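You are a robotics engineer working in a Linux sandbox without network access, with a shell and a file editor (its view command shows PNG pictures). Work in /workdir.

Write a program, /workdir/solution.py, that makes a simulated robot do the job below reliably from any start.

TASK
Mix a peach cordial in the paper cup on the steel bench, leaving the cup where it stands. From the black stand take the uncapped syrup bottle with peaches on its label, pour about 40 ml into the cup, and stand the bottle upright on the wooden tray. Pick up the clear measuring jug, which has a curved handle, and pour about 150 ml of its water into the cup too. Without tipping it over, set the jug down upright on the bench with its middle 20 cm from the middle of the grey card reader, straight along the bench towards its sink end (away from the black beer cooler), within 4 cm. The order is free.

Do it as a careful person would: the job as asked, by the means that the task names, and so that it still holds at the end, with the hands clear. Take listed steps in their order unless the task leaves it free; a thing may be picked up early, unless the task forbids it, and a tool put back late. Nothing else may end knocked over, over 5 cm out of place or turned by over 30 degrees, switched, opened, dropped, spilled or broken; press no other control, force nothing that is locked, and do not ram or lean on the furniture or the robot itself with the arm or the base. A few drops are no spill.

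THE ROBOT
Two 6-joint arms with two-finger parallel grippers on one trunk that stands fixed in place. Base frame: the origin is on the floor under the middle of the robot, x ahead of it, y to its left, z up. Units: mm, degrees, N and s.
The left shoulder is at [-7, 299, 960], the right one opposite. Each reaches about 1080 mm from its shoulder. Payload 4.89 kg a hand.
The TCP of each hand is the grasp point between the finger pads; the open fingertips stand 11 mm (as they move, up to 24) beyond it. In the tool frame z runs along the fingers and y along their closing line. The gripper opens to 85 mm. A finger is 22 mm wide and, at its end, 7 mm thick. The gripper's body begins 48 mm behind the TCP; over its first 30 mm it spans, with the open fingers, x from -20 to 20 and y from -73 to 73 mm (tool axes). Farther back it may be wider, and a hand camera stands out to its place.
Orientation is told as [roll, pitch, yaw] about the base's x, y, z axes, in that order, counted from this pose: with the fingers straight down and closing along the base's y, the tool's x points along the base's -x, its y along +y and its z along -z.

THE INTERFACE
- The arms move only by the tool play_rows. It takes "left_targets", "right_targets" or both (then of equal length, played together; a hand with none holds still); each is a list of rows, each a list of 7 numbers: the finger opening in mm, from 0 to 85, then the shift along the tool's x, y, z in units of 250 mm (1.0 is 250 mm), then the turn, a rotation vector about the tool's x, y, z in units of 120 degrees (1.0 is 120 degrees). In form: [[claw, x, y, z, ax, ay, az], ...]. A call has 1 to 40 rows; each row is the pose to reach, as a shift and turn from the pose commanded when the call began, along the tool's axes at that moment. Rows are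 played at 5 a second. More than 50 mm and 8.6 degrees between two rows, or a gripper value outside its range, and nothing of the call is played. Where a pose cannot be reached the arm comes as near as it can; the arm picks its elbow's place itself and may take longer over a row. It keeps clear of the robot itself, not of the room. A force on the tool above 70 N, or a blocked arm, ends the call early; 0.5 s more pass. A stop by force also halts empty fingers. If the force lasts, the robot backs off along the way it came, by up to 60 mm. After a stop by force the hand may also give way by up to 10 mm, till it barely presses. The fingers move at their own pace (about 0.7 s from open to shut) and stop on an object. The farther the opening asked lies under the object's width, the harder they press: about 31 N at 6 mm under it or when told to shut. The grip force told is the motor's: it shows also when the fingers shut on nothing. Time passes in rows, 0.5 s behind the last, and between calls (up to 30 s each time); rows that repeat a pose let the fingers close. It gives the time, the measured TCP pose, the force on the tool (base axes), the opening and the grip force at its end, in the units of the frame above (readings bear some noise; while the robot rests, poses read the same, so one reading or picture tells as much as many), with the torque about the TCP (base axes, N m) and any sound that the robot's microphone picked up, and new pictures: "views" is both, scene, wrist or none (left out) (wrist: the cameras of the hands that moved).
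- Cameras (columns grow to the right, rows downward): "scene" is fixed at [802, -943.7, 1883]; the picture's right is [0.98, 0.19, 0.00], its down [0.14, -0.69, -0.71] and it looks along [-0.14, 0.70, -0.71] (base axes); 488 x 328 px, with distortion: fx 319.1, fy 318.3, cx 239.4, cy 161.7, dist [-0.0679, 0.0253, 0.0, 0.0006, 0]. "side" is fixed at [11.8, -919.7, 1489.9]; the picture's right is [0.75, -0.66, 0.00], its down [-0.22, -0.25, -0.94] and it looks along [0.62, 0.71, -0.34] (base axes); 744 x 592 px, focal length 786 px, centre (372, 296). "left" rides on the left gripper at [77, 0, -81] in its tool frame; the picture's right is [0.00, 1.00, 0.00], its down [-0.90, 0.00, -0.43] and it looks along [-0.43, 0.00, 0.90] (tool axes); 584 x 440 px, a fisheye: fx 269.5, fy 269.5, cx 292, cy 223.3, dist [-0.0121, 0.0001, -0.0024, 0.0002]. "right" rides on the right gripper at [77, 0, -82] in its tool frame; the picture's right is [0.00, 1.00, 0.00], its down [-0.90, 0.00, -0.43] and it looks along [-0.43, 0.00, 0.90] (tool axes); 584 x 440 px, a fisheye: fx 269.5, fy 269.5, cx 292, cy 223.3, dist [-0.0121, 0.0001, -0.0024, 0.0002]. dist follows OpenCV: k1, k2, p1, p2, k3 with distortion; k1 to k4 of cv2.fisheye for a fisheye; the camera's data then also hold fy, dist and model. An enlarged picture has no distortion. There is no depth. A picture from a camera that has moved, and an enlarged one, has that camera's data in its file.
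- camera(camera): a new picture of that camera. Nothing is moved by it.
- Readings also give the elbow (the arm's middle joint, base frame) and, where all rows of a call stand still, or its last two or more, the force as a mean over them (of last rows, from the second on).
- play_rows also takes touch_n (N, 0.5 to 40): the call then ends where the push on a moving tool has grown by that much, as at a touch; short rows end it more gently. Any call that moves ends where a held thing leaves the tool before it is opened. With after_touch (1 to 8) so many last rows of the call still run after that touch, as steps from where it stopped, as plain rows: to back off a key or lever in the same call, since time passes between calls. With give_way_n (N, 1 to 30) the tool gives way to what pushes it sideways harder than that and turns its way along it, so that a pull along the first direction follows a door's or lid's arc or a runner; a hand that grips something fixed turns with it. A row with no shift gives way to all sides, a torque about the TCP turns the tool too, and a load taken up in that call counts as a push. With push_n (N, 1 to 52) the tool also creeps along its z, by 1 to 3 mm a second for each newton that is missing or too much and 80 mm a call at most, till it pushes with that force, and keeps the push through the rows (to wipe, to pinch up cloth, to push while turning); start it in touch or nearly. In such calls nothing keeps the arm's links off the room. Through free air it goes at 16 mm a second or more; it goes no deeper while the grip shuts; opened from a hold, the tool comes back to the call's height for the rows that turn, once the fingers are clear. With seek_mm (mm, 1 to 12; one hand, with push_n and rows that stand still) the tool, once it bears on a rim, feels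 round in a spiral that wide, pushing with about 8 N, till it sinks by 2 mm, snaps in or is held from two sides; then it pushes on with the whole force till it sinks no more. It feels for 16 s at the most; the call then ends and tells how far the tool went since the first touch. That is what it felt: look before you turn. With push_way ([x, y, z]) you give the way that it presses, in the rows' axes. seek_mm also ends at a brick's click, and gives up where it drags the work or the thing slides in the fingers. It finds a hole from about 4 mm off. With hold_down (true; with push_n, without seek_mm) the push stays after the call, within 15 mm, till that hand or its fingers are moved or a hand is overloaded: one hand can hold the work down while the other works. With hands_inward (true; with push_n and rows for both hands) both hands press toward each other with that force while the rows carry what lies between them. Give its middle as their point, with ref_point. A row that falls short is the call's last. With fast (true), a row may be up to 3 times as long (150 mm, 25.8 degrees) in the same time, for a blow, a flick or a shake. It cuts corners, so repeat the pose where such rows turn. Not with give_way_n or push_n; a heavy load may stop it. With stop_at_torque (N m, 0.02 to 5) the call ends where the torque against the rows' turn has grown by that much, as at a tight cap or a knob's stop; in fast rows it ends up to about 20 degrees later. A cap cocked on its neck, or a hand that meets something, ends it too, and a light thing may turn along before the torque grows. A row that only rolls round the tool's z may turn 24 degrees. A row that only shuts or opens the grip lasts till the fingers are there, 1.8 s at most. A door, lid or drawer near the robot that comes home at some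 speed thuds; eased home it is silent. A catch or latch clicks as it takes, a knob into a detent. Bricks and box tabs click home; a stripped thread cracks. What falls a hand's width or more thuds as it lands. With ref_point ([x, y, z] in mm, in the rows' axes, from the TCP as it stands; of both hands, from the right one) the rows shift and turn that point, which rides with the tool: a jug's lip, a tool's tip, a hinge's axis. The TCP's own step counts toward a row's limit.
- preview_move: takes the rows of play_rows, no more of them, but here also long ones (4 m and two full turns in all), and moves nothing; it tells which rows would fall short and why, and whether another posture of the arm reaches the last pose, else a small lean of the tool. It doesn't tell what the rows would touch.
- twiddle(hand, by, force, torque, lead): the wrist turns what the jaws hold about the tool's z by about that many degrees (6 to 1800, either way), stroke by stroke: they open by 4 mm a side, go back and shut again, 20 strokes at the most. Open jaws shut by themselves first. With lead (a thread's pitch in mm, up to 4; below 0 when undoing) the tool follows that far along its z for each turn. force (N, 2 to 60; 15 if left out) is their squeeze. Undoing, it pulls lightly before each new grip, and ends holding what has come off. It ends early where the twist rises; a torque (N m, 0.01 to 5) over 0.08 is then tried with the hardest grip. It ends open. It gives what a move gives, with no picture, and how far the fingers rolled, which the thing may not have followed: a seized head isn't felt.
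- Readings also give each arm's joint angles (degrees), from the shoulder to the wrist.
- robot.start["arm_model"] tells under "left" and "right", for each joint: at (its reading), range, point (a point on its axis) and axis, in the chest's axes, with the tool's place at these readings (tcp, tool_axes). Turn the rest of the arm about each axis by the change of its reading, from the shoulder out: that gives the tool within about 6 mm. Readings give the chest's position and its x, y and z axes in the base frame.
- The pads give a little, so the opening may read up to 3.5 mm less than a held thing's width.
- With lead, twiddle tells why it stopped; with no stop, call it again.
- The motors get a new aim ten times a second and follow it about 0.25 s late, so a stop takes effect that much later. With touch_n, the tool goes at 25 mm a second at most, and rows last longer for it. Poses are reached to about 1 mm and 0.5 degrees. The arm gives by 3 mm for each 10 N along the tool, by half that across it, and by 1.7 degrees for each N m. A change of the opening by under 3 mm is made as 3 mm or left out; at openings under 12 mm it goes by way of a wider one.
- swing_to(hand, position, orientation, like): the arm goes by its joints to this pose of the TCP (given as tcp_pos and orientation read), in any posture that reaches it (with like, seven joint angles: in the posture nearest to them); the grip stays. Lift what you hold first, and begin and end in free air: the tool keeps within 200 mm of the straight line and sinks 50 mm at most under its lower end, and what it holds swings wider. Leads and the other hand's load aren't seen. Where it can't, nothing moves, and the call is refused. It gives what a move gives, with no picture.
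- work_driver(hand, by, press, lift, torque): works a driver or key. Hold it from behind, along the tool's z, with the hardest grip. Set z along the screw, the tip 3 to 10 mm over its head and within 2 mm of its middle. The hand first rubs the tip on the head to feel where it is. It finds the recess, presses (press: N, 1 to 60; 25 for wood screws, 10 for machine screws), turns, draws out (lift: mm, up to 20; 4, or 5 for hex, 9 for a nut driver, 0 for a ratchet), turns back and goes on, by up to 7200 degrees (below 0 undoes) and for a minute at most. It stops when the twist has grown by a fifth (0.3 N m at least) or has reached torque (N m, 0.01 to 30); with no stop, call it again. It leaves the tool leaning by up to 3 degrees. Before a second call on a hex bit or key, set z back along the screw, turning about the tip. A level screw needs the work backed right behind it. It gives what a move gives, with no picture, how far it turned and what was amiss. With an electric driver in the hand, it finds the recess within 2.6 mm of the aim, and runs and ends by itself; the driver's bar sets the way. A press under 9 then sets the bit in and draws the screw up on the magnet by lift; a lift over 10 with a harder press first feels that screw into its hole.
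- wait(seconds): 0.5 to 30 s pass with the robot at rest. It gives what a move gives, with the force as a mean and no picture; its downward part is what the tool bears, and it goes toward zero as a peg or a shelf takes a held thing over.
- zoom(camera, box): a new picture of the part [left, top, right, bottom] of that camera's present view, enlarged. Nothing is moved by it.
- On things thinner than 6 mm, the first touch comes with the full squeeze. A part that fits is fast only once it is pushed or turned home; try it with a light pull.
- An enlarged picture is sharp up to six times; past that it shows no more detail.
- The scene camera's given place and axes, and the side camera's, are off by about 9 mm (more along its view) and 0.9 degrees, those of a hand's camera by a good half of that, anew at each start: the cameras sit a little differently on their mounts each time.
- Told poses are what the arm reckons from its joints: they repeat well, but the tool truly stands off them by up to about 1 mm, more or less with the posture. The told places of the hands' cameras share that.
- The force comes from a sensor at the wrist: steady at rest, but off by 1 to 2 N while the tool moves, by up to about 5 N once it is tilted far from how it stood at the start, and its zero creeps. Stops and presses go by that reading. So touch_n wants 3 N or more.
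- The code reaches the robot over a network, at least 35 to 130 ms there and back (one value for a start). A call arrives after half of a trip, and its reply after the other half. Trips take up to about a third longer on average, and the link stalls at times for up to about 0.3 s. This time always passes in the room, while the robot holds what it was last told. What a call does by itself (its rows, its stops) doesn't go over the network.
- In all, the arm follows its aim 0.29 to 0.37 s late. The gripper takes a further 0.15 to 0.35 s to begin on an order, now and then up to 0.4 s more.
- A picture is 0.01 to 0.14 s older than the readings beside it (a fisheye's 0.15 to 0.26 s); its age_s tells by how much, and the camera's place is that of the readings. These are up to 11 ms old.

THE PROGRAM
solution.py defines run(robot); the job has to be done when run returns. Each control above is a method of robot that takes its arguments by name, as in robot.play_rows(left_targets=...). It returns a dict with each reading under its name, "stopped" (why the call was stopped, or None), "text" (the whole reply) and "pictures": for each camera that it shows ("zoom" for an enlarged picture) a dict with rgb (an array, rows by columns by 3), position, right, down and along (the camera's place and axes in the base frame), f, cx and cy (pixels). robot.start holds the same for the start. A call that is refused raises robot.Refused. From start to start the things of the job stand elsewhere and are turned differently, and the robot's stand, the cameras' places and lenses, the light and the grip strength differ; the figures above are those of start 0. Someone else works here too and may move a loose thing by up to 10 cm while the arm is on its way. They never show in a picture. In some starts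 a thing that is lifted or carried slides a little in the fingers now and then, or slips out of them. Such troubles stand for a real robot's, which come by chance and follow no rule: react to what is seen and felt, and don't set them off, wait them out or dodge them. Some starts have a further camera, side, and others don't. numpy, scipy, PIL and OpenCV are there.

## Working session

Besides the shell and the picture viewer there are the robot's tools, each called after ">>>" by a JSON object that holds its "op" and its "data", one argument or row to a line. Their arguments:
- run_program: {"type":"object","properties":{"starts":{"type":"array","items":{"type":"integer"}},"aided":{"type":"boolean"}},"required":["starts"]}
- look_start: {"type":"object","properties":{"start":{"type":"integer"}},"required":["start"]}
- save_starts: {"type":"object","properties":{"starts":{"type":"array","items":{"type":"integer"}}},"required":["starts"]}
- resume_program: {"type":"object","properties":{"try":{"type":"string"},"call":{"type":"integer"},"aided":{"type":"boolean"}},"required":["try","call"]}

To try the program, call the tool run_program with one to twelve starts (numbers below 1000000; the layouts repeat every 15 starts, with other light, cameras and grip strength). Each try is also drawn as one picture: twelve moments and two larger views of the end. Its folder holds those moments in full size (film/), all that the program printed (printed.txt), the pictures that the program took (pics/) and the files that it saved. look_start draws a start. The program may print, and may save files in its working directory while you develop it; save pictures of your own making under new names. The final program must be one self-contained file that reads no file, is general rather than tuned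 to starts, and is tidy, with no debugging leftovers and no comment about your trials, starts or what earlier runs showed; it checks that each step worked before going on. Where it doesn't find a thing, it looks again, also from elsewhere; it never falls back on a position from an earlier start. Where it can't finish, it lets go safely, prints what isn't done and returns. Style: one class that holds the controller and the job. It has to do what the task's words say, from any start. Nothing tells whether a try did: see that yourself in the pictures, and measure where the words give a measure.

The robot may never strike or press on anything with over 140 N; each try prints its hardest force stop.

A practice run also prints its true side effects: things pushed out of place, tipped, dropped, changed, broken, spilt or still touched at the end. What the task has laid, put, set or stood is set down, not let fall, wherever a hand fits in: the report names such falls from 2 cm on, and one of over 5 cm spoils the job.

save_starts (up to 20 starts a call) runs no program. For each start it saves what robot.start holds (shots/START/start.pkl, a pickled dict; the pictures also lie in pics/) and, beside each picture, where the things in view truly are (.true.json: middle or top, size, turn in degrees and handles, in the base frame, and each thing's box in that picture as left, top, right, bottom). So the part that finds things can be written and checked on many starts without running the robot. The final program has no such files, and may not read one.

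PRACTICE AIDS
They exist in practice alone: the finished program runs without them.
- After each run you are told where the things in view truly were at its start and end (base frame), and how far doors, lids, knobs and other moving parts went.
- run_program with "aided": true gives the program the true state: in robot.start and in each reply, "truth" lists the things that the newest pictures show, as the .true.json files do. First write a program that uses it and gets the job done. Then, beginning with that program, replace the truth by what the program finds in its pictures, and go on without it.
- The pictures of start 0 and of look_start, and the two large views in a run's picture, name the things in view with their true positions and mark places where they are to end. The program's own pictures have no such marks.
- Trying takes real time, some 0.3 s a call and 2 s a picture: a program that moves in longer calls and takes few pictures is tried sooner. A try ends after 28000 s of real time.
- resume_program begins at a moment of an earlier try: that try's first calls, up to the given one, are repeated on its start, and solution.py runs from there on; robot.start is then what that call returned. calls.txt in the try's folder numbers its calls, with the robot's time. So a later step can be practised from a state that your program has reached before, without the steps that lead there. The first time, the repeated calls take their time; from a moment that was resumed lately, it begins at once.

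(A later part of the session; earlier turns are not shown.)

```bash
cd /workdir && cat src/c_motion.py
```

```text
class Cordial:
    """The controller and the job. A step that can't go on raises RuntimeError and is tried afresh."""

    def __init__(self, robot):
        self.robot = robot
        self.random = np.random.default_rng(1)
        self.state = dict(robot.start)
        self.aim = {hand: self.pose(hand) for hand in OTHER}
        self.opening = {hand: 85.0 for hand in OTHER}
        self.lenses = {hand: make_lens(robot.start["pictures"][hand]) for hand in OTHER}
        self.corrections = {}
        self.room = NEAREST_ROOM
        self.furniture = dict(FURNITURE)
        self.things = {}
        self.reaching = {}
        self.held = {}
        self.setbacks = 0
        self.unfit = set()
        self.pouring = None
        self.level = CUP_FLOOR
        self.syrup = 0.0

    # ---- Readings and plain moves

    def note(self, reply):
        self.state.update(reply)
        return reply

    def pose(self, hand):
        angles = Rotation.from_euler("xyz", self.state[hand + "_orientation"], degrees=True)
        return np.array(self.state[hand + "_tcp_pos"], float), angles.as_matrix() @ FINGERS_DOWN

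    def joints(self, hand):
        return np.array(self.state[hand + "_joint angles"], float)[[0, 1, 3, 4, 5, 6]]

    def wrist(self, hand):
        return 1 if self.joints(hand)[4] > 0 else -1

    def width(self, hand):
        return self.state[hand + "_grip_width"]

    def rest(self, seconds):
        self.note(self.robot.wait(seconds=seconds))

    def bearing_force(self, hand):
        """The downward force on the resting tool."""
        self.rest(1.0)
        return -self.state[hand + "_mean force"][2]

    def weigh(self, hand):
        """The weight that hangs on the hand, which has to stand as it did when it took the load."""
        return self.bearing_force(hand) - self.held[hand].tare

    def whim(self):
        """Chance that lets other choices come first after setbacks."""
        return self.random.normal(0, 4 * max(self.setbacks - 1, 0))

    def load_pose(self, hand):
        return compose(self.pose(hand), self.held[hand].in_tool)

    def has_hold(self, hand):
        least, most = self.held[hand].widths
        return least < self.width(hand) < most

    def play(self, hand, poses, opening=None, fine=False, **options):
        """Plays the poses and returns why the arm stopped early, if it did.

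        Fine moves count from the last commanded pose, so that small steps add up exactly.
        """
        if opening is not None:
            self.opening[hand] = float(opening)
        while poses:
            origin = invert(self.aim[hand] if fine else self.pose(hand))
            steps = [compose(origin, pose) for pose in poses[:40]]
            shifts = np.array([shift for shift, _ in steps])
            spins = Rotation.from_matrix([axes for _, axes in steps]).as_rotvec(degrees=True)
            count = np.argmax(np.r_[np.linalg.norm(spins, axis=1), 180] > 160)
            rows = np.column_stack([np.full(len(steps), self.opening[hand]), shifts / 250, spins / 120])[:count]
            stopped = self.note(self.robot.play_rows(**{hand + "_targets": rows.tolist()}, **options))["stopped"]
            aim, here, poses = poses[count - 1], self.pose(hand), poses[count:]
            if not stopped and (np.linalg.norm(here[0] - aim[0]) > 8 or angle_between(here[1], aim[1]) > 4):
                stopped = "fell short"
            self.aim[hand] = here if stopped else aim
            if stopped:
                return stopped
        return None

    def follow(self, hand, poses, opening=None, **options):
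        """Plays the poses and checks that the hand got there with what it holds."""
        stopped = self.play(hand, poses, opening, **options)
        if stopped:
            raise RuntimeError(f"the {hand} arm {stopped}")
        if hand in self.held and not self.has_hold(hand):
            raise RuntimeError(f"the {hand} hand has lost its hold")

    def set_fingers(self, hand, opening):
        self.play(hand, [self.aim[hand]] * 5, opening, fine=True)

    # ---- Free ways

    def body(self, hand, joints=None):
        """The spheres of an arm with its load, as it stands or at each of the given joint angles."""
        in_tool = np.vstack([finger_spheres(self.width(hand)), load_spheres(self.held.get(hand))])
        centres, radii = arm_spheres(hand, self.joints(hand) if joints is None else joints, in_tool)
        return centres.reshape(-1, 3), np.tile(radii, len(centres))

    def in_room(self, points):
        return (points - self.room[0]) @ self.room[1]

    def room_gaps(self, centres, radii, touching=(), wariness=1.0):
        """The gaps from spheres to all that stands above the bench top; those to loose things divided by wariness."""
        boxes = [box for box in self.furniture.values() if box[5] > BENCH_TOP]
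        gaps = box_distance(self.in_room(centres), boxes) - radii
        for name, pose in self.things.items():
            if name not in touching:
                gaps = np.minimum(gaps, (thing_distance(name, pose, centres) - radii) / wariness)
        return gaps

    def clearances(self, hand, joints, grip=None, opening=None, other="as it stands", **how):
        """For each row of joint angles, the least gap between the arm or what it grips and anything else."""
        joints = np.atleast_2d(joints)
        result = np.full(len(joints), -math.inf)
        within = ~np.isnan(joints[:, 0])
        if not within.any():
            return result
        if opening is None:
            opening = grip.widths[1] if grip else max(self.width(hand), self.opening[hand])
        load = load_spheres(grip)
        centres, radii = arm_spheres(hand, joints[within], np.vstack([finger_spheres(opening), load]))
        own = len(radii) - len(load)
        tops = [box for box in self.furniture.values() if box[5] <= BENCH_TOP]
        gaps = [self.room_gaps(centres, radii, **how).min(axis=1),
                (box_distance(self.in_room(centres[:, :own]), tops) - radii[:own]).min(axis=1),
                (box_distance(centres, TRUNK) - radii).min(axis=1),
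                own_gaps(centres, radii)]
        other = self.body(OTHER[hand]) if isinstance(other, str) else other
        if other is not None:
            gaps.append(gaps_between(centres, radii, other[0][None], other[1]) - 10)
        result[within] = np.min(gaps, axis=0)
        return result

    def path_clearance(self, hand, poses, wrist, **how):
        joints = inverse_path(hand, poses, wrist)
        return -math.inf if np.isnan(joints).any() else self.clearances(hand, joints, **how).min()

    def route(self, hand, goal, margin, **how):
        """Poses that take the empty hand to the goal's joint angles clear of everything, or None."""
        ends, wrist = np.array([self.joints(hand), goal]), self.wrist(hand)
        at_ends = self.clearances(hand, ends, **how)

        def leg(a, b):
            path = joint_line(hand, a, b)
            poses = list(zip(*forward(hand, path)[:2]))
            need = (at_ends - 3 + 0.6 * np.abs(path[:, None] - ends).max(axis=2)).min(axis=1)
            free = self.clearances(hand, inverse_path(hand, poses, wrist), **how) >= np.minimum(need, margin)
            return poses if free.all() else None

        direct = leg(*ends)
        if direct:
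            return direct
        backed_off = [(tcp + up * UP - back * axes[:, 2], axes) for tcp, axes in zip(*forward(hand, ends)[:2])
                      for up, back in ((90, 0), (60, 70), (0, 90), (180, 50), (260, 0))]
        others = ends[0] + (ends[1] - ends[0]) * self.random.uniform(0, 1, (400, 6))
        others += self.random.normal(0, 22, others.shape)
        vias = inverse(hand, backed_off + list(zip(*forward(hand, others)[:2])), wrist)
        gaps = self.clearances(hand, vias, **how)
        nodes, gaps = np.vstack([ends, vias[gaps >= margin]]), np.r_[margin, margin, gaps[gaps >= margin]]
        scaled = nodes * [1.5, 1.5, 1.2, 1, 0.8, 0.5]
        return cheapest_chain(cdist(scaled, scaled) + 10, np.minimum(gaps, 80) / 2, lambda a, b: leg(nodes[a], nodes[b]))

    def travel(self, hand, pose, wrist=1, opening=None):
        """Takes the empty hand to the pose, with its wrist bent the given way."""
        goal = inverse(hand, [pose], wrist)[0]
        if self.clearances(hand, goal, opening=opening)[0] < 5:
            raise RuntimeError(f"the {hand} hand has no room where it should go")
        if wrist != self.wrist(hand):
            self.turn_wrist_over(hand)
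        self.travel_to_joints(hand, goal, opening)

    def travel_to_joints(self, hand, goal, opening=None):
        """Keeps well away from the loose things where there is room, since someone may have moved them."""
        widest = max(self.width(hand), opening or 0)
        for margin, wariness in ((35, 3.0), (30, 2.0), (25, 1.3), (15, 1.0), (15, 1.0)):
            path = self.route(hand, goal, margin, wariness=wariness, opening=widest)
            if path:
                return self.follow(hand, path, opening)
        raise RuntimeError(f"there is no free way for the {hand} arm")

    def park(self, hand):
        if np.linalg.norm(self.pose(hand)[0] - PARKING[hand][0]) > 20:
            self.travel(hand, PARKING[hand], opening=85)

    def turn_wrist_over(self, hand):
        """Swings the fifth joint through zero, in the free air over the arm's own side."""
        sides = {1: np.array([-62.0, -28, 104, 150, 25, -80]), -1: np.array([-62.0, -28, 104, 10, -25, 60])}
        wrist = self.wrist(hand)
        self.travel_to_joints(hand, sides[wrist])
        goal = sides[-wrist]
        tcp, axes, _ = forward(hand, goal)
        angles = Rotation.from_matrix(axes[0] @ FINGERS_DOWN).as_euler("xyz", degrees=True)
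        self.note(self.robot.swing_to(hand=hand, position=tcp[0].tolist(), orientation=angles.tolist(),
                                      like=np.insert(goal, 2, 0.0).tolist()))
        self.aim[hand] = self.pose(hand)
        if self.wrist(hand) == wrist:
            raise RuntimeError(f"the {hand} wrist didn't turn over")

    def carry_path(self, grip, start, goal, margin, **how):
        """Tool poses that carry a thing upright from one pose to another, as low and direct as can be, or None."""
        spin = Rotation.from_matrix(goal[1] @ start[1].T).as_rotvec(degrees=True)[2]
        arm, axes = tool_for(grip, (np.zeros(3), turn(UP, -spin) @ goal[1]))

        def poses(states):
            turns = Rotation.from_rotvec(np.outer(states[:, 3], UP), degrees=True).as_matrix()
            return list(zip(states[:, :3] + turns @ arm, turns @ axes))

        def spare(states, joints):
            need = at_ends - 2 + 0.3 * np.maximum(cdist(states, ends) - 40, 0)
            return self.clearances(grip.hand, joints, grip, **how) - np.minimum(need.min(axis=1), margin)

        def leg(a, b):
            count = math.ceil(max(np.linalg.norm((b - a)[:3]) / 16, abs(b[3] - a[3]) / 4, 1))
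            states = np.linspace(a, b, count + 1)
            path = poses(states)
            joints = inverse_path(grip.hand, path, grip.wrist)
            return path[1:] if not np.isnan(joints).any() and spare(states, joints).min() >= 0 else None

        for whole_spin in (spin, spin - math.copysign(360, spin))[:1 + (abs(spin) > 90)]:
            ends = np.array([[*start[0], 0], [*goal[0], whole_spin]])
            at_ends = self.clearances(grip.hand, inverse(grip.hand, poses(ends), grip.wrist), grip, **how)
            if at_ends.min() < 0:
                return None
            vias, low = np.zeros((0, 4)), ends[:, 2].min()
            for rise in (0, 30, 60, 90, 120, 155):
                others = ends[0] + (ends[1] - ends[0]) * self.random.uniform(0, 1, (700, 2))[:, [0, 0, 0, 1]]
                others += self.random.normal(0, [130, 130, 0, 25], others.shape)
                nearby = [end + [*(far * heading(way)), 0] for end in ends
                          for way in range(0, 360, 30 if rise else 10) for far in (way / 12 if rise else 70, 110)]
                level = np.vstack([nearby, others])
                level[:, 2] = low + rise
                vias = np.vstack([level, vias[self.random.uniform(0, 1, len(vias)) < 0.6]])
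                spares = in_parts(lambda part: spare(part, inverse(grip.hand, poses(part), grip.wrist)), vias, 300)
                vias, strides = vias[spares >= 0], 15 + np.r_[10, 10, np.minimum(spares[spares >= 0], 70)]
                nodes = np.vstack([ends, vias])
                scaled, height = nodes * [1, 1, 1, 2], (nodes[:, None, 2] + nodes[:, 2]) / 2 - low
                path = cheapest_chain(cdist(scaled, scaled) * (1 + height / 80) + 15, strides,
                                      lambda a, b: leg(nodes[a], nodes[b]))
                if path:
                    return line(tool_for(grip, start), poses(ends)[0], 10, 3) + path
        return None
```

```bash
cd /workdir && cat src/d_look.py
```

```text
    # ---- Looking

    def look(self, hand, target=None, size=None):
        """A view from the resting hand; enlarged to size mm around the target, if there is one."""
        tool, lens = self.pose(hand), self.lenses[hand]
        lens.pose = compose(tool, (CAMERA_PLACE, CAMERA_AXES))
        box = size and zoom_box(lens, target, size)
        if box:
            picture = self.note(self.robot.zoom(camera=hand, box=box))["pictures"]["zoom"]
        else:
            picture = self.note(self.robot.camera(camera=hand))["pictures"][hand]
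        other = OTHER[hand]
        centres, radii = arm_spheres(other, self.joints(other), finger_spheres(self.width(other)))
        knuckles = [(12, side * (self.width(hand) / 4 + 14), -50, 21) for side in (-1, 1)]
        own = np.vstack([finger_spheres(self.width(hand)), knuckles, HAND_SPHERES[:1]])
        view = make_view(hand, picture, np.vstack([tool[0] + own[:, :3] @ tool[1].T, centres[0]]),
                         np.r_[own[:, 3] + 1, radii])
        view.mount = lens.pose
        if self.corrections:
            correct_view(view, *self.corrections[hand])
        return view

    def mark(self, name):
        return self.things[name][0] + SIGHTS[name].height * UP

    def floor(self, places):
        """The height of the bench top or the tray's floor at the places."""
        if "tray" not in self.things:
            return BENCH_TOP
        middle, axes = self.things["tray"]
        return BENCH_TOP + TRAY_FLOOR * (np.abs((places - middle) @ axes)[..., :2] < TRAY_HALF).all(axis=-1)

    def find(self, name, views, box):
        """Looks for a thing within the box, notes where it is and tells whether it was found."""
        if name == "bottle":
            feet = level_grid(box, BENCH_TOP, 2.0).reshape(-1, 3)
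            feet[:, 2] = self.floor(feet)
            others = [box for title, box in self.furniture.items() if title.endswith(" bottles")]
            if others:
                feet = feet[box_distance(self.in_room(feet + 50 * UP), others) > 15]
            found = find_bottle(views[0], feet, np.eye(3))
        else:
            found = {"cup": find_cup, "jug": find_jug, "reader": find_reader, "tray": find_tray}[name](views, box)
        return self.accept(name, *found, SIGHTS[name].far if len(views) > 1 or box[1] - box[0] > 99 else SIGHTS[name].near)

    def accept(self, name, pose, score, least):
        if score < least:
            return False
        self.things[name] = pose
        if name == "bottle" and box_distance(self.in_room(pose[0] + UP), [FURNITURE["bottles"]]) < 0:
            self.furniture.pop("bottles", None)
            self.furniture.update(other_bottles(self.in_room(pose[0])))
        return True

    def survey(self):
        """Looks over the bench with both hands and finds the room and the things."""
        views = []
        for hand in OTHER:
            for spot in SURVEY[hand]:
                change = self.random.uniform(-1, 1, 5) * [40, 60, 30, 20, 10] * bool(self.corrections)
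                pose = looking_down(*(spot + change))
                if self.clearances(hand, inverse(hand, [pose], 1))[0] > 20:
                    self.travel(hand, pose)
                    self.rest(0.5)
                    views.append(self.look(hand))
            self.park(hand)
        if not self.corrections:
            errors = mount_errors(views)
            for hand in OTHER:
                tints = np.vstack([view.tint[view.clear > 0] for view in views if view.hand == hand])
                self.corrections[hand] = errors[hand], np.median(tints, axis=0)
            for view in views:
                correct_view(view, *self.corrections[view.hand])
        room, score = find_bench(views)
        if score < 0.5:
            raise RuntimeError("the bench isn't found")
        self.room = room
        x, y = room[0][:2]
        for name in ("cup", "jug", "reader", "tray"):
            self.find(name, views, (x + 30, x + 660, y - 950, y - 30))
        self.accept("bottle", *find_peaches([view for view in views if view.hand == "left"],
                                            (x + 200, x + 700, y - 60, y + 260)), SIGHTS["bottle"].far)
        missing = set(SIGHTS) - set(self.things)
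        if missing:
            raise RuntimeError("not found: " + ", ".join(sorted(missing)))
        self.inspect("right", "jug")

    def viewpoint(self, hand, name, wrist, near):
        """A free pose with a clear view of a thing, as near as can be to the given joint angles."""
        target, count = self.mark(name), 900
        sides, slants = self.random.uniform(0, 360, count), self.random.uniform(*SIGHTS[name].slants, count)
        distances = self.random.uniform(280, 650, count) + 0.4 * SIGHTS[name].size
        eyes = np.array([target + far * (turn(heading(side), slant) @ UP)
                         for side, slant, far in zip(sides, slants, distances)])
        poses = [camera_pose(eye, target, self.random.uniform(0, 360)) for eye in eyes]
        joints = inverse(hand, poses, wrist)
        gaps = self.clearances(hand, joints, opening=85, wariness=2.0)
        sights = target + (eyes - target)[:, None] * np.linspace(0.2, 1, 14)[:, None]
        centres, radii = self.body(OTHER[hand])
        seen = np.minimum(self.room_gaps(sights, 0, touching=(name,)).min(axis=1),
                          gaps_between(sights, np.zeros(14), centres[None], radii))
        merits = (2 * np.minimum(gaps, 45) + np.minimum(seen, 60) - 0.25 * distances
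                  - 0.3 * np.linalg.norm(np.nan_to_num(joints) - near, axis=1))
        merits[(gaps < 18) | (seen < 5)] = -math.inf
        if merits.max() == -math.inf:
            raise RuntimeError(f"the {hand} hand has no view of the {name}")
        return poses[merits.argmax()]

    def inspect(self, hand, name, wrist=None, near=None):
        """Takes a close look at where a thing was, and seeks it around there if it is gone."""
        wrist = wrist or self.wrist(hand)
        for _ in range(3):
            self.travel(hand, self.viewpoint(hand, name, wrist, self.joints(hand) if near is None else near), wrist, 85)
            self.rest(0.5)
            for reach in (15, 140, 15):
                view = self.look(hand, self.mark(name), SIGHTS[name].size + reach)
                found = self.find(name, [view], box_around(self.things[name][0], reach))
                if found and reach == 15:
                    return
                if not found and reach > 15:
                    break
            near = self.joints(hand) + self.random.normal(0, 40, 6)
        raise RuntimeError(f"the {name} isn't found")

    def confirm(self, hand, name):
        """Checks from where the hand is that a thing is still in its place, and refines that place."""
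        self.rest(0.5)
        view, pose = self.look(hand, self.mark(name), SIGHTS[name].size + 10), self.things[name]
        if name == "bottle":
            found = self.find(name, [view], box_around(pose[0], 10))
        elif name == "cup":
            found = self.accept(name, *fit_cup(view, pose, (8, 4, 2)), SIGHTS[name].near)
        else:
            fitted, score = fit_jug([view], pose)
            found = self.accept(name, pose, score * (np.linalg.norm(fitted[0] - pose[0]) < 7), 0.27)
        if not found:
            raise RuntimeError(f"the {name} isn't where it was")
```

```bash
cd /workdir && cat src/e_job.py
```

```text
    # ---- Picking up and setting down

    def room_for(self, grip, pose):
        """The least gap of the open hand on its way to or from a thing at pose; less near the joints' limits."""
        stops = way_in(grip, tool_for(grip, pose))
        joints = inverse_path(grip.hand, [stops[0], *lines(stops, 45), shifted(stops[-1], LIFT * UP)], grip.wrist)
        if np.isnan(joints).any():
            return -math.inf
        leeway = min(np.abs(joints[:, :, None] - JOINT_RANGE).min(), np.abs(joints[:, 4]).min() - 5)
        gaps = self.clearances(grip.hand, joints, opening=grip.opening, touching=(grip.thing,),
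                               other=parked_body(OTHER[grip.hand]))
        return min(gaps.min(), 2.5 * leeway)

    def grasps(self, grips, pose):
        """The grips that have room at a thing, the best first: a merit, the grip and the thing's pose for it."""
        poses = [pose] if grips[0].thing == "jug" else [(pose[0], turn(UP, yaw)) for yaw in range(-120, 121, 10)]
        found = []
        for rank, grip in enumerate(grips):
            for turned, joints in zip(poses, joints_for(grip, poses)):
                way = abs(bearing(turned[1][:, 0])) / 2 if grip.aims is None else joint_way(joints, grip.aims)
                room = self.room_for(grip, turned) if way < math.inf else 0
                if room > 9:
                    found.append((min(room, 45) - 0.12 * way - 2 * rank + self.whim(), grip, turned))
        return sorted(found, key=lambda grasp: -grasp[0])

    def pick(self, grips):
        """Takes a thing with the best of the grips and lifts it a little."""
        name, hand = grips[0].thing, grips[0].hand

        def choose():
            for _, grip, pose in self.grasps(grips, self.things[name]):
                return grip, pose, way_in(grip, tool_for(grip, pose))[0]
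            raise RuntimeError(f"there is no room to take the {name}")

        self.park(OTHER[hand])
        grip, pose, ready = choose()
        self.inspect(hand, name, grip.wrist, inverse(hand, [ready], grip.wrist)[0])
        grip, pose, ready = choose()
        self.travel(hand, ready, grip.wrist, grip.opening)
        for station in range(len(grip.stations)):
            if name == "bottle" or station == 0:
                self.confirm(hand, name)
            pose = self.things[name] if name == "jug" else (self.things[name][0], pose[1])
            if station == len(grip.stations) - 1:
                self.reaching[hand] = grip
            self.follow(hand, line(self.pose(hand), way_in(grip, tool_for(grip, pose))[station + 1], 15), touch_n=6)
        tare = self.bearing_force(hand)
        self.set_fingers(hand, 0)
        load = self.held[hand] = SimpleNamespace(tare=tare, weight=3.0, **vars(self.reaching.pop(hand)))
        del self.things[name]
        if not self.has_hold(hand):
            raise RuntimeError(f"the {hand} hand has missed the {name}")
        self.look(hand)
        self.follow(hand, line(self.pose(hand), shifted(self.pose(hand), LIFT * UP), 8))
        load.weight = self.check_load(hand)

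    def check_load(self, hand):
        """Returns the weight of the load, but lets go of one that has slipped down and stands."""
        load, weight = self.held[hand], self.weigh(hand)
        self.look(hand)
        if weight < 0.4 * load.weight or not self.has_hold(hand):
            self.release(hand)
            raise RuntimeError(f"the {load.thing} has slipped in the {hand} hand")
        return weight

    def carry(self, hand, path):
        """Takes the load along the path gently, and checks on it time and again."""
        alarms = 0
        while path:
            stopped = self.play(hand, path[:8], touch_n=4)
            self.check_load(hand)
            alarms += bool(stopped)
            if alarms > 3:
                raise RuntimeError(f"the {hand} arm {stopped}")
            here = self.pose(hand)
            done = np.argmin([np.linalg.norm(p - here[0]) + 4 * angle_between(r, here[1]) for p, r in path[:8]])
            path = path[done + (not stopped):]

    def spots(self, grip, choices):
        """Those of the choices (cost, pose) at which a grip has room to set its thing down, the room counted in."""
        found = []
        for (cost, pose), joints in zip(choices, joints_for(grip, [pose for _, pose in choices])):
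            room = self.clearances(grip.hand, joints, grip, other=None, touching=(grip.thing,))[0]
            room = min(room, self.room_for(grip, pose)) if room > 10 else 0
            if room > 10:
                found.append((cost - min(room, 45) + self.whim(), pose))
        return found

    def put(self, hand, choices):
        """Carries the load to the best of the choices (cost, pose) and stands it there."""
        grip, start = self.held[hand], self.load_pose(hand)
        self.park(OTHER[hand])
        ways = [joint_way(self.joints(hand), [joints]) for joints in joints_for(grip, [pose for _, pose in choices])]
        choices = [(cost + 0.1 * way, pose) for (cost, pose), way in zip(choices, ways) if way < math.inf]
        spots = sorted(self.spots(grip, choices), key=lambda spot: spot[0]) if choices else []
        for margin, (_, pose) in itertools.product((26, 16), spots[:12:3]):
            path = self.carry_path(grip, start, shifted(pose, LIFT * UP), margin)
            if path:
                self.carry(hand, path)
                return self.set_down(hand, pose)
        self.unfit.add(grip.kind)
        raise RuntimeError(f"there is no way to set the {grip.thing} down")

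    def set_down(self, hand, pose):
        """Lowers the load till its weight is taken off the hand, and lets go."""
        name, hanging = self.held[hand].thing, self.bearing_force(hand)
        lowest = shifted(tool_for(self.held[hand], pose), -14 * UP)
        for _ in range(4):
            height = self.pose(hand)[0][2]
            touched = self.play(hand, line(self.pose(hand), lowest, 3), touch_n=4)
            borne = hanging - self.bearing_force(hand)
            if borne > 2 or (touched and height - self.pose(hand)[0][2] < 1.5) or not self.has_hold(hand):
                break
        else:
            raise RuntimeError(f"the {name} finds nothing to stand on")
        self.release(hand)

    def release(self, hand):
        """Opens the hand and draws it back from what it holds, has lost or was reaching for."""
        if hand in self.held:
            place, axes = self.load_pose(hand)
            grip = self.reaching[hand] = self.held.pop(hand)
            self.things[grip.thing] = standing(place, bearing(axes[:, 0]), self.floor(place) - BENCH_TOP)
        grip = self.reaching[hand]
        self.set_fingers(hand, grip.opening)
        if self.width(hand) < grip.opening - 4:
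            raise RuntimeError(f"the {hand} hand doesn't open")
        stops = way_in(grip, self.pose(hand))[::-1]
        del self.reaching[hand]
        if self.path_clearance(hand, lines(stops), grip.wrist, touching=(grip.thing,)) < 5:
            stops = stops[:2]
        self.follow(hand, lines(stops, 12))

    def put_aside(self, hand, grips=()):
        """Stands the load on a free spot of the bench; with grips, where one of them has room to take it."""
        places = level_grid((90, 620, -800, -70), BENCH_TOP, 45).reshape(-1, 3) @ self.room[1].T + self.room[0]
        gaps = self.room_gaps(places + 20 * UP, JUG_RADIUS)
        costs = 0.06 * np.linalg.norm(places - self.load_pose(hand)[0], axis=1) - 0.4 * np.minimum(gaps, 70)
        choices = []
        for i in [i for i in np.argsort(costs) if gaps[i] > 15][:50]:
            for yaw in range(0, 360, 20):
                pose = standing(places[i], yaw)
                if yaw == 0 or self.held[hand].thing == "jug":
                    merits = [merit for merit, _, _ in self.grasps(grips, pose)] if grips else [0]
                choices += [(costs[i] - merit, pose) for merit in merits[:1]]
        self.put(hand, choices)

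    def fetch(self, grips, helpers, aims):
        """Gets a thing into one of the grips, to be taken to one of the poses that aims(grip) gives.

        Where none of these grips has room at the thing, one of the helpers moves it first.
        """
        name = grips[0].thing
        grips = [grip for grip in grips if grip.kind not in self.unfit] or grips
        grips = [aimed(grip, poses) for grip, poses in zip(grips, map(aims, grips)) if poses]
        if not grips:
            raise RuntimeError(f"there is no room for the {name} where it should go")
        if any(load.kind == grip.kind for load in self.held.values() for grip in grips):
            return
        if not self.held and not self.grasps(grips, self.things[name]):
            self.pick(helpers)
        for hand in list(self.held):
            self.put_aside(hand, grips)
        self.pick(grips)

    # ---- Pouring

    def plan_pours(self, grip):
        """Ways to pour, the best first: the heading, the vessel's turn about its axis, the pose to watch from."""
        name, cup = grip.thing, self.things["cup"]
        tilts = np.linspace(0, POURING[name].most, 22)
        pours = []
        for way, spin in itertools.product(range(0, 360, 10), (90, -90) if name == "bottle" else (180,)):
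            q = inverse_path("right", [tool_for(grip, pour_pose(name, cup, way, spin, tilt)) for tilt in tilts], grip.wrist)
            if not np.isnan(q).any():
                gap = min(self.clearances("right", q, grip, other=None, touching=("cup", name)).min(),
                          self.clearances("right", q, grip, other=None, touching=(name,)).min() + 15)
                if gap > 20:
                    pours.append((min(gap, 35) + 0.1 * min(q[:, 2].min(), 40), way, spin, q))
        slant, target = (25, cup[0] + 30 * UP) if name == "bottle" else (34, cup[0] + 55 * UP)
        eyes = [target + far * (turn(heading(side + 90), slant) @ UP)
                for side in range(0, 360, 15) for far in (340, 420, 500) for _ in range(8)]
        watches = [camera_pose(eye, target, 45 * i) for i, eye in enumerate(eyes)]
        joints = inverse("left", watches, 1)
        gaps = self.clearances("left", joints, opening=85, other=None, touching=(name,))
        free = np.flatnonzero(gaps > 20)
        if not len(free):
            return []
        eyes = np.array(eyes)[free]
        watching = arm_spheres("left", joints[free], finger_spheres(85))
        wall = target - 28 * unit((eyes - target) * [1, 1, 0])
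        sights = wall[:, None] + (eyes - wall)[:, None] * np.linspace(0.1, 1, 20)[:, None]
        plans = []
        for merit, way, spin, q in pours:
            centres, radii = arm_spheres("right", q, np.vstack([finger_spheres(grip.widths[1]), load_spheres(grip)]))
            apart = np.min([gaps_between(*watching, part[None], radii) for part in centres[::2]], axis=0) - 10
            seen = np.min([gaps_between(sights, np.zeros(20), part[None], radii) for part in centres[-7:]], axis=0)
            totals = merit + np.minimum(np.minimum(gaps[free], apart), 45) + 0.7 * np.minimum(seen, 25)
            totals = np.where((apart > 12) & (seen > 6), totals - 0.05 * np.linalg.norm(eyes - target, axis=1), -99)
            if totals.max() > -99:
                plans.append(SimpleNamespace(merit=totals.max(), way=way, spin=spin, watch=watches[free[totals.argmax()]],
                                             start=pour_pose(name, cup, way, spin, 0)))
        return sorted(plans, key=lambda plan: -plan.merit)

    def bring_to_cup(self):
        """Carries the vessel up to the cup and sets the left hand to watch."""
        grip = self.held["right"]
        self.inspect("left", "cup")
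        self.park("left")
        here = self.load_pose("right")
        plans = sorted(self.plan_pours(grip), key=lambda plan: 0.1 * np.linalg.norm(plan.start[0] - here[0]) - plan.merit + self.whim())
        for margin, plan in itertools.product((26, 16), plans[:4]):
            path = self.carry_path(grip, here, plan.start, margin)
            if path:
                break
        else:
            self.unfit.add(grip.kind)
            raise RuntimeError(f"there is no way to pour from the {grip.thing}")
        self.carry("right", path)
        self.travel("left", plan.watch)
        self.confirm("left", "cup")
        self.pouring = plan

    def tilt_to(self, tilt):
        grip, pouring = self.held["right"], self.pouring
        now = math.degrees(math.acos(min(compose(self.aim["right"], grip.in_tool)[1][2, 2], 1.0)))
        tilts = np.linspace(now, tilt, int(abs(tilt - now) / 4) + 2)[1:]
        poses = [tool_for(grip, pour_pose(grip.thing, self.things["cup"], pouring.way, pouring.spin, t)) for t in tilts]
        self.follow("right", lines([self.aim["right"]] + poses, 30), fine=True)

    def read_cup(self):
        """The ml in the cup, or None if its level can't be made out."""
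        view = self.look("left", self.things["cup"][0] + 80 * UP, 85)
        cup, score = fit_cup(view, self.things["cup"], (4, 2))
        if score < SIGHTS["cup"].near:
            raise RuntimeError("the cup isn't where it was")
        level, clear = cup_level(view, cup, self.level - 5, POURING[self.held["right"].thing].edge)
        if clear > 0.5:
            self.level = level
        return cup_volume(self.level) if clear > 0.5 or self.level == CUP_FLOOR else None

    def sip(self, rule, tilt, goal):
        """Pours for a while from the tilt on, ever slower towards the goal, and returns the tilt it got to."""
        readings = []
        for _ in range(40):
            self.tilt_to(tilt)
            volume = self.read_cup()
            if volume is None:
                break
            readings.append((self.state["clock"], volume))
            (then, earlier), now = readings[-3:][0], readings[-1][0]
            rate = max(volume - earlier, 0) / max(now - then, 1)
            if volume + 1.5 * rate > goal - 1 or (tilt == rule.most and rate < 0.3):
                break
            step = np.clip((goal - volume - 3 * rate) / rule.ml_per_degree, 0.3 if rate < rule.trickle else -0.2, rule.step)
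            tilt = min(tilt + step, rule.most)
        return tilt

    def pour(self, goal):
        """Pours from the vessel in the right hand till the cup holds the goal."""
        self.bring_to_cup()
        name = self.held["right"].thing
        rule = POURING[name]
        tilt = rule.dry[0] - rule.dry[1] * self.held["right"].weight
        for _ in range(8):
            self.tilt_to(max(tilt - 8, 1))
            self.rest(2.0)
            volume = self.read_cup()
            if volume is None:
                raise RuntimeError("the level in the cup can't be read")
            if volume > goal - rule.slack:
                return self.stop_pouring()
            tilt = self.sip(rule, tilt, goal) - 1.2
        raise RuntimeError(f"the {name} gives no more")

    def stop_pouring(self):
        try:
            self.tilt_to(0.0)
        finally:
            self.pouring = None

    # ---- The job

    def get_ready(self):
        for hand in OTHER:
            place, axes = start = self.pose(hand)
            back = (np.array([min(place[0], 300), place[1], max(place[2], 1300)]), axes)
            self.follow(hand, lines([start, back, PARKING[hand]], 35), 85)

    def pour_starts(self, grip):
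        plans = self.plan_pours(grip)
        return [plan.start for plan in plans if plan.merit > plans[0].merit - 12]

    def add_syrup(self):
        self.fetch([BODY_GRIP], NECK_GRIPS, self.pour_starts)
        self.pour(SYRUP_ML)
        self.syrup = cup_volume(self.level)

    def add_water(self):
        self.fetch(HANDLE_GRIPS, HANDLE_GRIPS, self.pour_starts)
        self.pour(self.syrup + WATER_ML)

    def stand(self, grips, helpers, choices, is_there):
        """Stands a thing at one of the choices (cost, pose) unless it is there, and checks that it then is."""
        if self.held or not is_there():
            self.fetch(grips, helpers, lambda grip: [pose for _, pose in self.spots(grip, choices())])
            self.put("right", choices())
            if not is_there():
                raise RuntimeError(f"the {grips[0].thing} stands off its place")

    def stand_bottle_on_tray(self):
        def choices():
            middle, axes = self.things["tray"]
            offsets = [np.array([x, y, 0]) for x in (0, -45, 45) for y in (0, -25, 25)]
            return [(0.25 * np.linalg.norm(offset), standing(middle + axes @ offset, yaw, TRAY_FLOOR))
                    for offset in offsets for yaw in range(-100, 101, 10)]

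        def is_there():
            self.inspect("right", "tray")
            self.inspect("right", "bottle")
            offset = compose(invert(self.things["tray"]), self.things["bottle"])[0]
            return (np.abs(offset[:2]) + BOTTLE_RADIUS + 12 < TRAY_HALF).all()

        self.stand([BODY_GRIP], NECK_GRIPS, choices, is_there)

    def jug_goal(self):
        return self.things["reader"][0] - JUG_FROM_READER * self.room[1][:, 1]

    def stand_jug_by_reader(self):
        def choices():
            offsets = [np.zeros(3)] + [15 * heading(way) for way in range(0, 360, 60)]
            return [(np.linalg.norm(offset), standing(self.jug_goal() + offset - JUG_MIDDLE * heading(yaw), yaw))
                    for offset in offsets for yaw in range(0, 360, 10)]

        def is_there():
            self.inspect("right", "reader")
            self.inspect("right", "jug")
            place, axes = self.things["jug"]
            return np.linalg.norm((place + JUG_MIDDLE * axes[:, 0] - self.jug_goal())[:2]) < 26

        self.stand(HANDLE_GRIPS, HANDLE_GRIPS, choices, is_there)

    def clear_hands(self):
        for hand in OTHER:
            self.park(hand)

    def recover(self, afresh):
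        """Gets the hands clear of what they have missed or lost; afresh, also of what they still hold."""
        for hand in OTHER:
            if hand in self.reaching or (hand in self.held and not self.has_hold(hand)):
                self.release(hand)
        if self.pouring and "right" in self.held:
            self.stop_pouring()
        self.pouring = None
        for hand in list(self.held) * afresh:
            self.put_aside(hand)

    def attempt(self, step):
        """Tries a step several times and tells whether it worked."""
        self.unfit = set()
        for self.setbacks in range(9):
            try:
                if self.setbacks:
                    self.recover(afresh=self.setbacks % 4 == 0)
                step()
                return True
            except (RuntimeError, self.robot.Refused) as trouble:
                print(f"{step.__name__.replace('_', ' ')}: {trouble}")
        return False

    def run(self):
        steps = [self.get_ready, self.survey, self.add_syrup, self.stand_bottle_on_tray, self.add_water,
                 self.stand_jug_by_reader, self.clear_hands]
        while steps and self.attempt(steps[0]):
            steps.pop(0)
        if steps:
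            self.attempt(self.let_go)
            print("Not done: " + ", ".join(step.__name__.replace("_", " ") for step in steps))
        else:
            print(f"Done: {self.syrup:.0f} ml of syrup and {cup_volume(self.level) - self.syrup:.0f} ml of water.")

    def let_go(self):
        self.recover(afresh=True)
        self.clear_hands()


def run(robot):
    Cordial(robot).run()
```

```bash
cd /workdir && cat src/z_debug.py && cat t4.py t6.py fake.py ed.py dev.py pics.py mont.py && ls runs
```

```text
import time as _time
np.set_printoptions(precision=1,suppress=True,linewidth=200,legacy='1.25')
_N={'peach syrup bottle':'bottle','paper cup':'cup','serving tray':'tray','measuring jug':'jug'}
_T={}
def _tp(t):
    p=np.array(t.get('centre') or t['top'],float)
    if t['name']=='measuring jug': p=p-14.7*heading(t['yaw'])
    return p
def _say(s,*a): print(f"[{s.state['clock']:.0f}]",*a)
def _wrap(name,after=None,before=None):
    f=getattr(Cordial,name)
    def g(s,*a,**k):
        if before: before(s,*a,**k)
        r=f(s,*a,**k)
        if after: after(s,r,*a,**k)
        return r
    g.__name__=name; setattr(Cordial,name,g)
def _note(s,r,reply):
    if reply.get('stopped') and 'as much as was asked' not in reply['stopped']: _say(s,'STOP',reply['stopped'][:150],[s.pose(h)[0] for h in OTHER],[s.width(h) for h in OTHER])
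    if 'ound' in reply.get('text',''): _say(s,'SOUND',[l for l in reply['text'].split('\n') if 'sound' in l.lower()])
    for t in reply.get('truth') or []:
        n=_N.get(t['name'])
        if not n: continue
        held=[h for h in s.held if s.held[h].thing==n]
        if held:
            P=s.load_pose(held[0]); c=compose(P,(np.array([0,0,158.]) if n=='bottle' else np.array([14.7,0,72.]),np.eye(3)))[0]
            d=(np.array(t['centre'])-c)@P[1]; k='slid'+n
            if np.linalg.norm(d-_T.get(k,np.zeros(3)))>4: _say(s,'IN HAND',n,d,'tilt',t['tilt'],'told',round(math.degrees(math.acos(min(1,P[1][2,2])))),'z',round(P[0][2]-900),'w',s.width(held[0])); _T[k]=d
        else:
            _T.pop('slid'+n,None)
            if n in _T and (np.linalg.norm(_tp(t)-_tp(_T[n]))>2.5 or abs(t.get('tilt',0)-_T[n].get('tilt',0))>2):
                _say(s,'MOVED',n,_tp(_T[n]),'->',_tp(t),'yaw',_T[n]['yaw'],t['yaw'],'tilt',t.get('tilt'),'tcp dist',[round(np.linalg.norm(s.pose(h)[0]-_tp(_T[n]))) for h in OTHER])
        _T[n]=t
_wrap('note',_note)
def _acc(s,r,name,pose,score,least):
    e=''
    if pose is not None:
        e=f"{pose[0][:2]} {bearing(pose[1][:,0]):.0f}"
        if name in _T: e+=f" err {(pose[0]-_tp(_T[name]))[:2]}"+(f" {wrap(bearing(pose[1][:,0])-_T[name]['yaw']):.0f}" if name in('jug','tray') else '')
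    if not r or score<0.6 or (name in _T and np.linalg.norm((pose[0]-_tp(_T[name]))[:2])>(8 if name=='tray' or s.state['clock']<45 else 3.5)): _say(s,'see',name,f'{score:.2f}',e,'' if r else 'REJECTED')
_wrap('accept',_acc)
_wrap('pick',lambda s,r,g:_say(s,'picked',g[0].thing,g[0].hand,'w',s.width(g[0].hand),'N',round(s.held[g[0].hand].weight,1)))
_wrap('release',None,lambda s,h:_say(s,'release',h,s.load_pose(h)[0] if h in s.held else '',s.width(h)))
_wrap('bring_to_cup',lambda s,r:_say(s,'way',s.pouring.way,s.pouring.spin))
_cl=cup_level; _L={}
def cup_level(*a):
    r=_cl(*a); _L['r']=r; return r
_wrap('read_cup',lambda s,r:print(f" {_L['t']:.1f}:{'-' if r is None else round(r)}({_L['r'][1]*100:.0f})",end=''))
_wrap('tilt_to',None,lambda s,t:_L.update(t=t))
_W=[]
_wrap('weigh',lambda s,r,h:_W.append(round(r,1)))
def _car(s,r,h,p): _say(s,'carried',_W); _W.clear()
_wrap('carry',_car)
_wrap('play',lambda s,r,h,p,*a,**k:r and len(p)<=8 and h in s.held and k.get('touch_n') and _say(s,'touch',s.state[h+'_ft_force'],'z',round(s.load_pose(h)[0][2]-900)))
_wrap('sip',lambda s,*a:print())
_wrap('stop_pouring',lambda s,*a:print())
_wrap('survey',lambda s,r:_say(s,'room',s.room[0],round(bearing(s.room[1][:,0]),1),'cpu',round(_time.process_time())))
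_wrap('run',lambda s,r:_say(s,'end cpu',round(_time.process_time())))
from dev import *
import time,sys
from fake import *
PARTS=('a_geom.py','b_view.py','b_find.py','c_motion.py','d_look.py','e_job.py')
M=build(*PARTS)
class Dry(M.Cordial):
    def survey(s):
        T=truth(s.n); b=T['steel work bench']['top']; s.room=(np.array([b[0]-360,b[1]+750,0.]),np.eye(3))
        j=T['measuring jug']
        s.things=dict(cup=M.standing(T['paper cup']['centre']),bottle=M.standing(T['peach syrup bottle']['centre']),jug=M.standing(np.array(j['centre'])-14.7*M.heading(j['yaw']),j['yaw']),tray=M.standing(T['serving tray']['top'],T['serving tray']['yaw']),reader=M.standing(READER[s.n],45))
        first,last,*rest=s.furniture.pop('bottles'); s.furniture['farther bottles']=(403,680,102,185,900,1145); s.furniture['farther necks']=(422,660,121,166,900,1230)
        if s.jit:
            rng=np.random.default_rng(s.jit)
            for name in ('cup','jug'):
                for _ in range(200):
                    p=s.things[name][0]+M.heading(rng.uniform(0,360))*rng.uniform(40,100); P=(p,M.turn(M.UP,rng.uniform(0,360)))
                    r=s.in_room(p); sp=M.LOAD_SPHERES['jug'] if name=='jug' else np.array([[0,0,40,45.]])
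                    if 70<r[0]<620 and r[1]<-60 and s.room_gaps(P[0]+sp[:,:3]@P[1].T,sp[:,3],touching=(name,)).min()>25 and np.linalg.norm(p-s.jug_goal())>(130 if name=='cup' else 0): s.things[name]=P; break
    def look(s,*a): return None
    def find(s,*a): return True
    def confirm(s,*a): pass
    def check_load(s,h): return 5.0
    def set_fingers(s,h,o):
        if o==0: s.robot.grasp=np.mean(s.reaching[h].widths)
        super().set_fingers(h,o)
    def bearing_force(s,h): s.f=getattr(s,'f',0)+1; return [0,6,6,0][(s.f-1)%4]
    def read_cup(s):
        s.level+=3; return M.cup_volume(s.level)
    def set_down(s,h,pose):
        s.log.append(f"put {s.held[h].thing} {pose[0][:2].round()} {M.bearing(pose[1][:,0]):.0f} room {s.room_for(s.held[h],pose):.0f}")
        s.f+=2; s.follow(h,M.line(s.pose(h),M.tool_for(s.held[h],pose))); s.release(h)
    def carry(s,h,poses,*a,**k):
        if h in s.held and len(poses)>8 and not s.pouring:
            z=max(M.compose(p,s.held[h].in_tool)[0][2] for p in poses)-900; s.log.append(f"carry{len(poses)}z{z:.0f}")
        super().carry(h,poses,*a,**k)
    def stop_pouring(s):
        s.log.append(f"way {s.pouring.way},{s.pouring.spin}"); super().stop_pouring()
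    def recover(s,afresh):
        s.f=2*(len(s.held)>0); super().recover(afresh)
if __name__=='__main__':
  jit=int(sys.argv[1])
  for n in map(int,sys.argv[2:]):
    f=Fake(n,M); c=Dry(f); c.n=n; c.log=[]; c.jit=jit and jit*100+n; t=time.time(); print('==',n); c.run(); print('   ',f.rows,'rows',round(time.time()-t),'s',' | '.join(c.log),flush=True)
import sys; n=int(sys.argv[1]); sys.argv=['x']
from t4 import *
class D(Dry):
    def carry_path(s,g,a,b,m,**k):
        t=time.time(); r=super().carry_path(g,a,b,m,**k); print('carry_path',g.thing,g.wrist,np.array(g.kind[2:]),a[0],round(M.bearing(a[1][:,0])),b[0],round(M.bearing(b[1][:,0])),m,r and len(r),round(time.time()-t,1),M.joints_for(g,[a,b]).round().tolist(),flush=True); return r
f=Fake(n,M); c=D(f); c.n=n; c.log=[]; c.jit=0; c.run(); print(c.log)
import numpy as np, warnings
from scipy.spatial.transform import Rotation
from truth import start,truth
READER={0:(698,-88),1:(582,-63),2:(588,-69),3:(678,-51),5:(563,-36),8:(605,171),10:(680,145),11:(629,-229),12:(591,-58),14:(486,-82),4:(949,29),6:(697,-11),7:(826,9),9:(738,49),13:(765,160)}
class Refused(Exception): pass
class Fake:
    Refused=Refused
    def __init__(s,n,M):
        s.M=M; s.start=start(n); s.start['truth']=list(truth(n).values()); s.st=dict(s.start); s.calls=0; s.rows=0
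        s.q={h:np.array(s.st[h+'_joint angles'])[[0,1,3,4,5,6]] for h in('left','right')}; s.w={'left':85.,'right':85.}; s.grasp=None
    def rep(s):
        for h in s.q:
            p,R,_=s.M.forward(h,s.q[h])
            with warnings.catch_warnings():
                warnings.simplefilter('ignore'); o=Rotation.from_matrix(R[0]@s.M.FINGERS_DOWN).as_euler('xyz',degrees=True)
            s.st.update({h+'_tcp_pos':list(p[0]),h+'_orientation':list(o),h+'_joint angles':list(np.insert(s.q[h],2,0)),h+'_grip_width':s.w[h],h+'_mean force':[0,0,0]})
        s.st['stopped']=None; s.calls+=1; return dict(s.st)
    def play_rows(s,**k):
        for h in s.q:
            rows=k.get(h+'_targets')
            if not rows: continue
            p,R,_=s.M.forward(h,s.q[h]); p=p[0];R=R[0]; last=(p,R); assert len(rows)<=40
            for r in rows:
                P=(p+R@np.array(r[1:4])*250,R@Rotation.from_rotvec(np.array(r[4:])*120,degrees=True).as_matrix())
                assert np.linalg.norm(P[0]-last[0])<=49 and s.M.angle_between(P[1],last[1])<8.4,('row too long',np.linalg.norm(P[0]-last[0]),s.M.angle_between(P[1],last[1]))
                last=P; q=s.M.inverse(h,[P],1 if s.q[h][4]>0 else -1)
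                assert not np.isnan(q).any(),('unreachable',h,P,s.q[h])
                assert np.abs(q[0]-s.q[h]).max()<35,('jump',q,s.q[h])
                s.q[h]=q[0]; s.rows+=1
            s.w[h]=rows[-1][0] if rows[-1][0]>0 else (s.grasp or (30 if h=='left' else 75))
        return s.rep()
    def swing_to(s,hand,position,orientation,like): s.q[hand]=np.array(like)[[0,1,3,4,5,6]]; return s.rep()
    def wait(s,seconds): return s.rep()
    def camera(s,camera): return s.rep()
    def zoom(s,camera,box): return s.rep()
def why(c,M,hand,q,opening=None,load='as held',touching=()):
    load=c.load_spheres(c.held.get(hand) if isinstance(load,str) else load)
    cen,rad=M.arm_spheres(hand,q,np.vstack([c.tool_spheres(hand,opening),load])); own=len(rad)-len(load)
    r=(cen-c.room[0])@c.room[1]; out=[]
    for n,b in M.FURNITURE.items():
        g=M.box_distance(r,[b])-rad
        if b[5]<=900: g=g[:,:own]
        out.append((round(g.min()),n,np.unravel_index(g.argmin(),g.shape)))
    for n,p in c.things.items():
        if n in touching: continue
        g=M.thing_distance(n,p,cen)-rad; out.append((round(g.min()),n,np.unravel_index(g.argmin(),g.shape)))
    L=len(M.LINK_SPHERES)
    out.append((round(M.gaps_between(cen[:,L:],rad[L:],cen[:,:13],rad[:13]).min()+15),'self',()))
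    o=c.body(M.OTHER[hand]); out.append((round(M.gaps_between(cen,rad,o[0][None],o[1]).min()-10),'other',()))
    print([(a,b,tuple(int(i) for i in d)) for a,b,d in sorted(out)[:4]])

def why(c,M,hand,q,grip=None,opening=None,touching=()):
    load=M.load_spheres(grip); opening=opening or (grip.widths[1] if grip else c.width(hand))
    cen,rad=M.arm_spheres(hand,q,np.vstack([M.finger_spheres(opening),load])); own=len(rad)-len(load)
    r=(cen-c.room[0])@c.room[1]; out=[]
    for n,b in c.furniture.items():
        g=M.box_distance(r,[b])-rad
        if b[5]<=900: g=g[:,:own]
        out.append((round(g.min()),n,np.unravel_index(g.argmin(),g.shape)))
    for n,p in c.things.items():
        if n in touching: continue
        g=M.thing_distance(n,p,cen)-rad; out.append((round(g.min()),n,np.unravel_index(g.argmin(),g.shape)))
    L=len(M.LINK_SPHERES)
    out.append((round(M.gaps_between(cen[:,L:],rad[L:],cen[:,:13],rad[:13]).min()+15),'self',()))
    o=c.body(M.OTHER[hand]); out.append((round(M.gaps_between(cen,rad,o[0][None],o[1]).min()-10),'other',()))
    print([(a,b,tuple(int(i) for i in d)) for a,b,d in sorted(out)[:4]], 'own',own)
A='src/a_geom.py'; V='src/b_view.py'; F='src/b_find.py'; C='src/c_motion.py'; L='src/d_look.py'; J='src/e_job.py'; Z='src/z_debug.py'
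def sub(f,a,b):
    s=open(f).read(); assert s.count(a)==1,(f,s.count(a),a); open(f,'w').write(s.replace(a,b))
def swap(f,first,nxt,new):
    s=open(f).read(); i=s.index(first); j=s.index(nxt,i+len(first)) if nxt else len(s); open(f,'w').write(s[:i]+new+s[j:])
import glob,json,cv2,numpy as np,importlib,subprocess,sys,pickle,os
np.set_printoptions(precision=1,suppress=True,linewidth=200)
def build(*parts):
    src=''.join(open('src/'+p).read() for p in parts)
    open('_dev.py','w').write(src); import _dev; return _dev
def pic(f):
    c=json.load(open(f[:-4]+'.json')); c['rgb']=cv2.imread(f)[:,:,::-1].copy(); return c
def view(M,f,hand=None,opening=85,mount=None):
    p=pic(f); L=M.make_lens(p); mount=mount or L.pose; tool=M.compose(mount,M.invert((M.CAMERA_PLACE,M.CAMERA_AXES)))
    own=np.vstack([M.finger_spheres(opening),[(12,s*(opening/4+14),-50,21) for s in(-1,1)],M.HAND_SPHERES[:1]])
    v=M.make_view(hand or ('left' if 'left' in f else 'right'),p,tool[0]+own[:,:3]@tool[1].T,own[:,3]+1); v.mount=mount; return v
def views(M,run,pat='*_[lr]*',hand=None,opening=85):
    return [view(M,f,hand,opening) for f in sorted(glob.glob(f'runs/{run}/pics/{pat}.png'))]
def grid(x0,x1,y0,y1,z,st):
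    X,Y=np.meshgrid(np.arange(x0,x1,st),np.arange(y0,y1,st),indexing='ij'); return np.stack([X,Y,np.full_like(X,z)],-1).astype(float)
def save(f,im): cv2.imwrite(f,np.clip(im,0,255).astype(np.uint8)[...,::-1] if im.ndim==3 else np.clip(im,0,255).astype(np.uint8))
S8=[3,4,6,7,8,9,10,13]
def calibrated(M,s):
    V=views(M,f'011_start{s}'); f=f'v/cal{s}.pkl'
    if not os.path.exists(f): pickle.dump(M.mount_errors(V),open(f,'wb'))
    E=pickle.load(open(f,'rb'))
    C={h:np.median(np.vstack([v.tint[v.clear>0] for v in V if v.hand==h]),0) for h in E}
    for v in V: M.correct_view(v,E[v.hand],C[v.hand])
    return V
import sys,glob,cv2
from mont import mont
def show(run,pat='*',flip=False,cols=4,w=None,sel=None,out='v/a.png'):
    f=sorted(glob.glob(f'runs/{run}*/pics/{pat}.png'))
    if sel is not None: f=f[sel] if isinstance(sel,slice) else [f[i] for i in sel]
    ims=[]
    for x in f:
        im=cv2.imread(x)
        if flip: im=im[::-1,::-1].copy()
        cv2.putText(im,x.split('/')[-1][:-4],(5,20),0,0.6,(0,255,0),2); ims.append(im)
    mont(ims,out,cols,w)
import cv2,numpy as np,sys
def mont(files,out,cols,w=None):
    ims=[cv2.imread(f) if isinstance(f,str) else f for f in files]
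    ims=[i for i in ims if i is not None]
    if w: ims=[cv2.resize(i,(w,int(i.shape[0]*w/i.shape[1])),interpolation=cv2.INTER_AREA if w<i.shape[1] else cv2.INTER_CUBIC) for i in ims]
    H=max(i.shape[0] for i in ims);W=max(i.shape[1] for i in ims)
    rows=(len(ims)+cols-1)//cols
    o=np.zeros((H*rows,W*cols,3),np.uint8)
    for k,i in enumerate(ims):
        o[(k//cols)*H:(k//cols)*H+i.shape[0],(k%cols)*W:(k%cols)*W+i.shape[1]]=i
    cv2.imwrite(out,o)
if __name__=='__main__':
    mont(sys.argv[4:],sys.argv[1],int(sys.argv[2]),int(sys.argv[3]))
002_start0
003_start0
004_start0
005_start0
006_start0
007_start0
008_start0
009_start0
010_start0
011_start10
011_start13
011_start3
011_start4
011_start6
011_start7
011_start8
011_start9
012_start0
013_start0
014_start0
015_start0
016_start0
017_start1
017_start2
017_start3
017_start4
017_start5
017_start8
018_start4
019_start0
```

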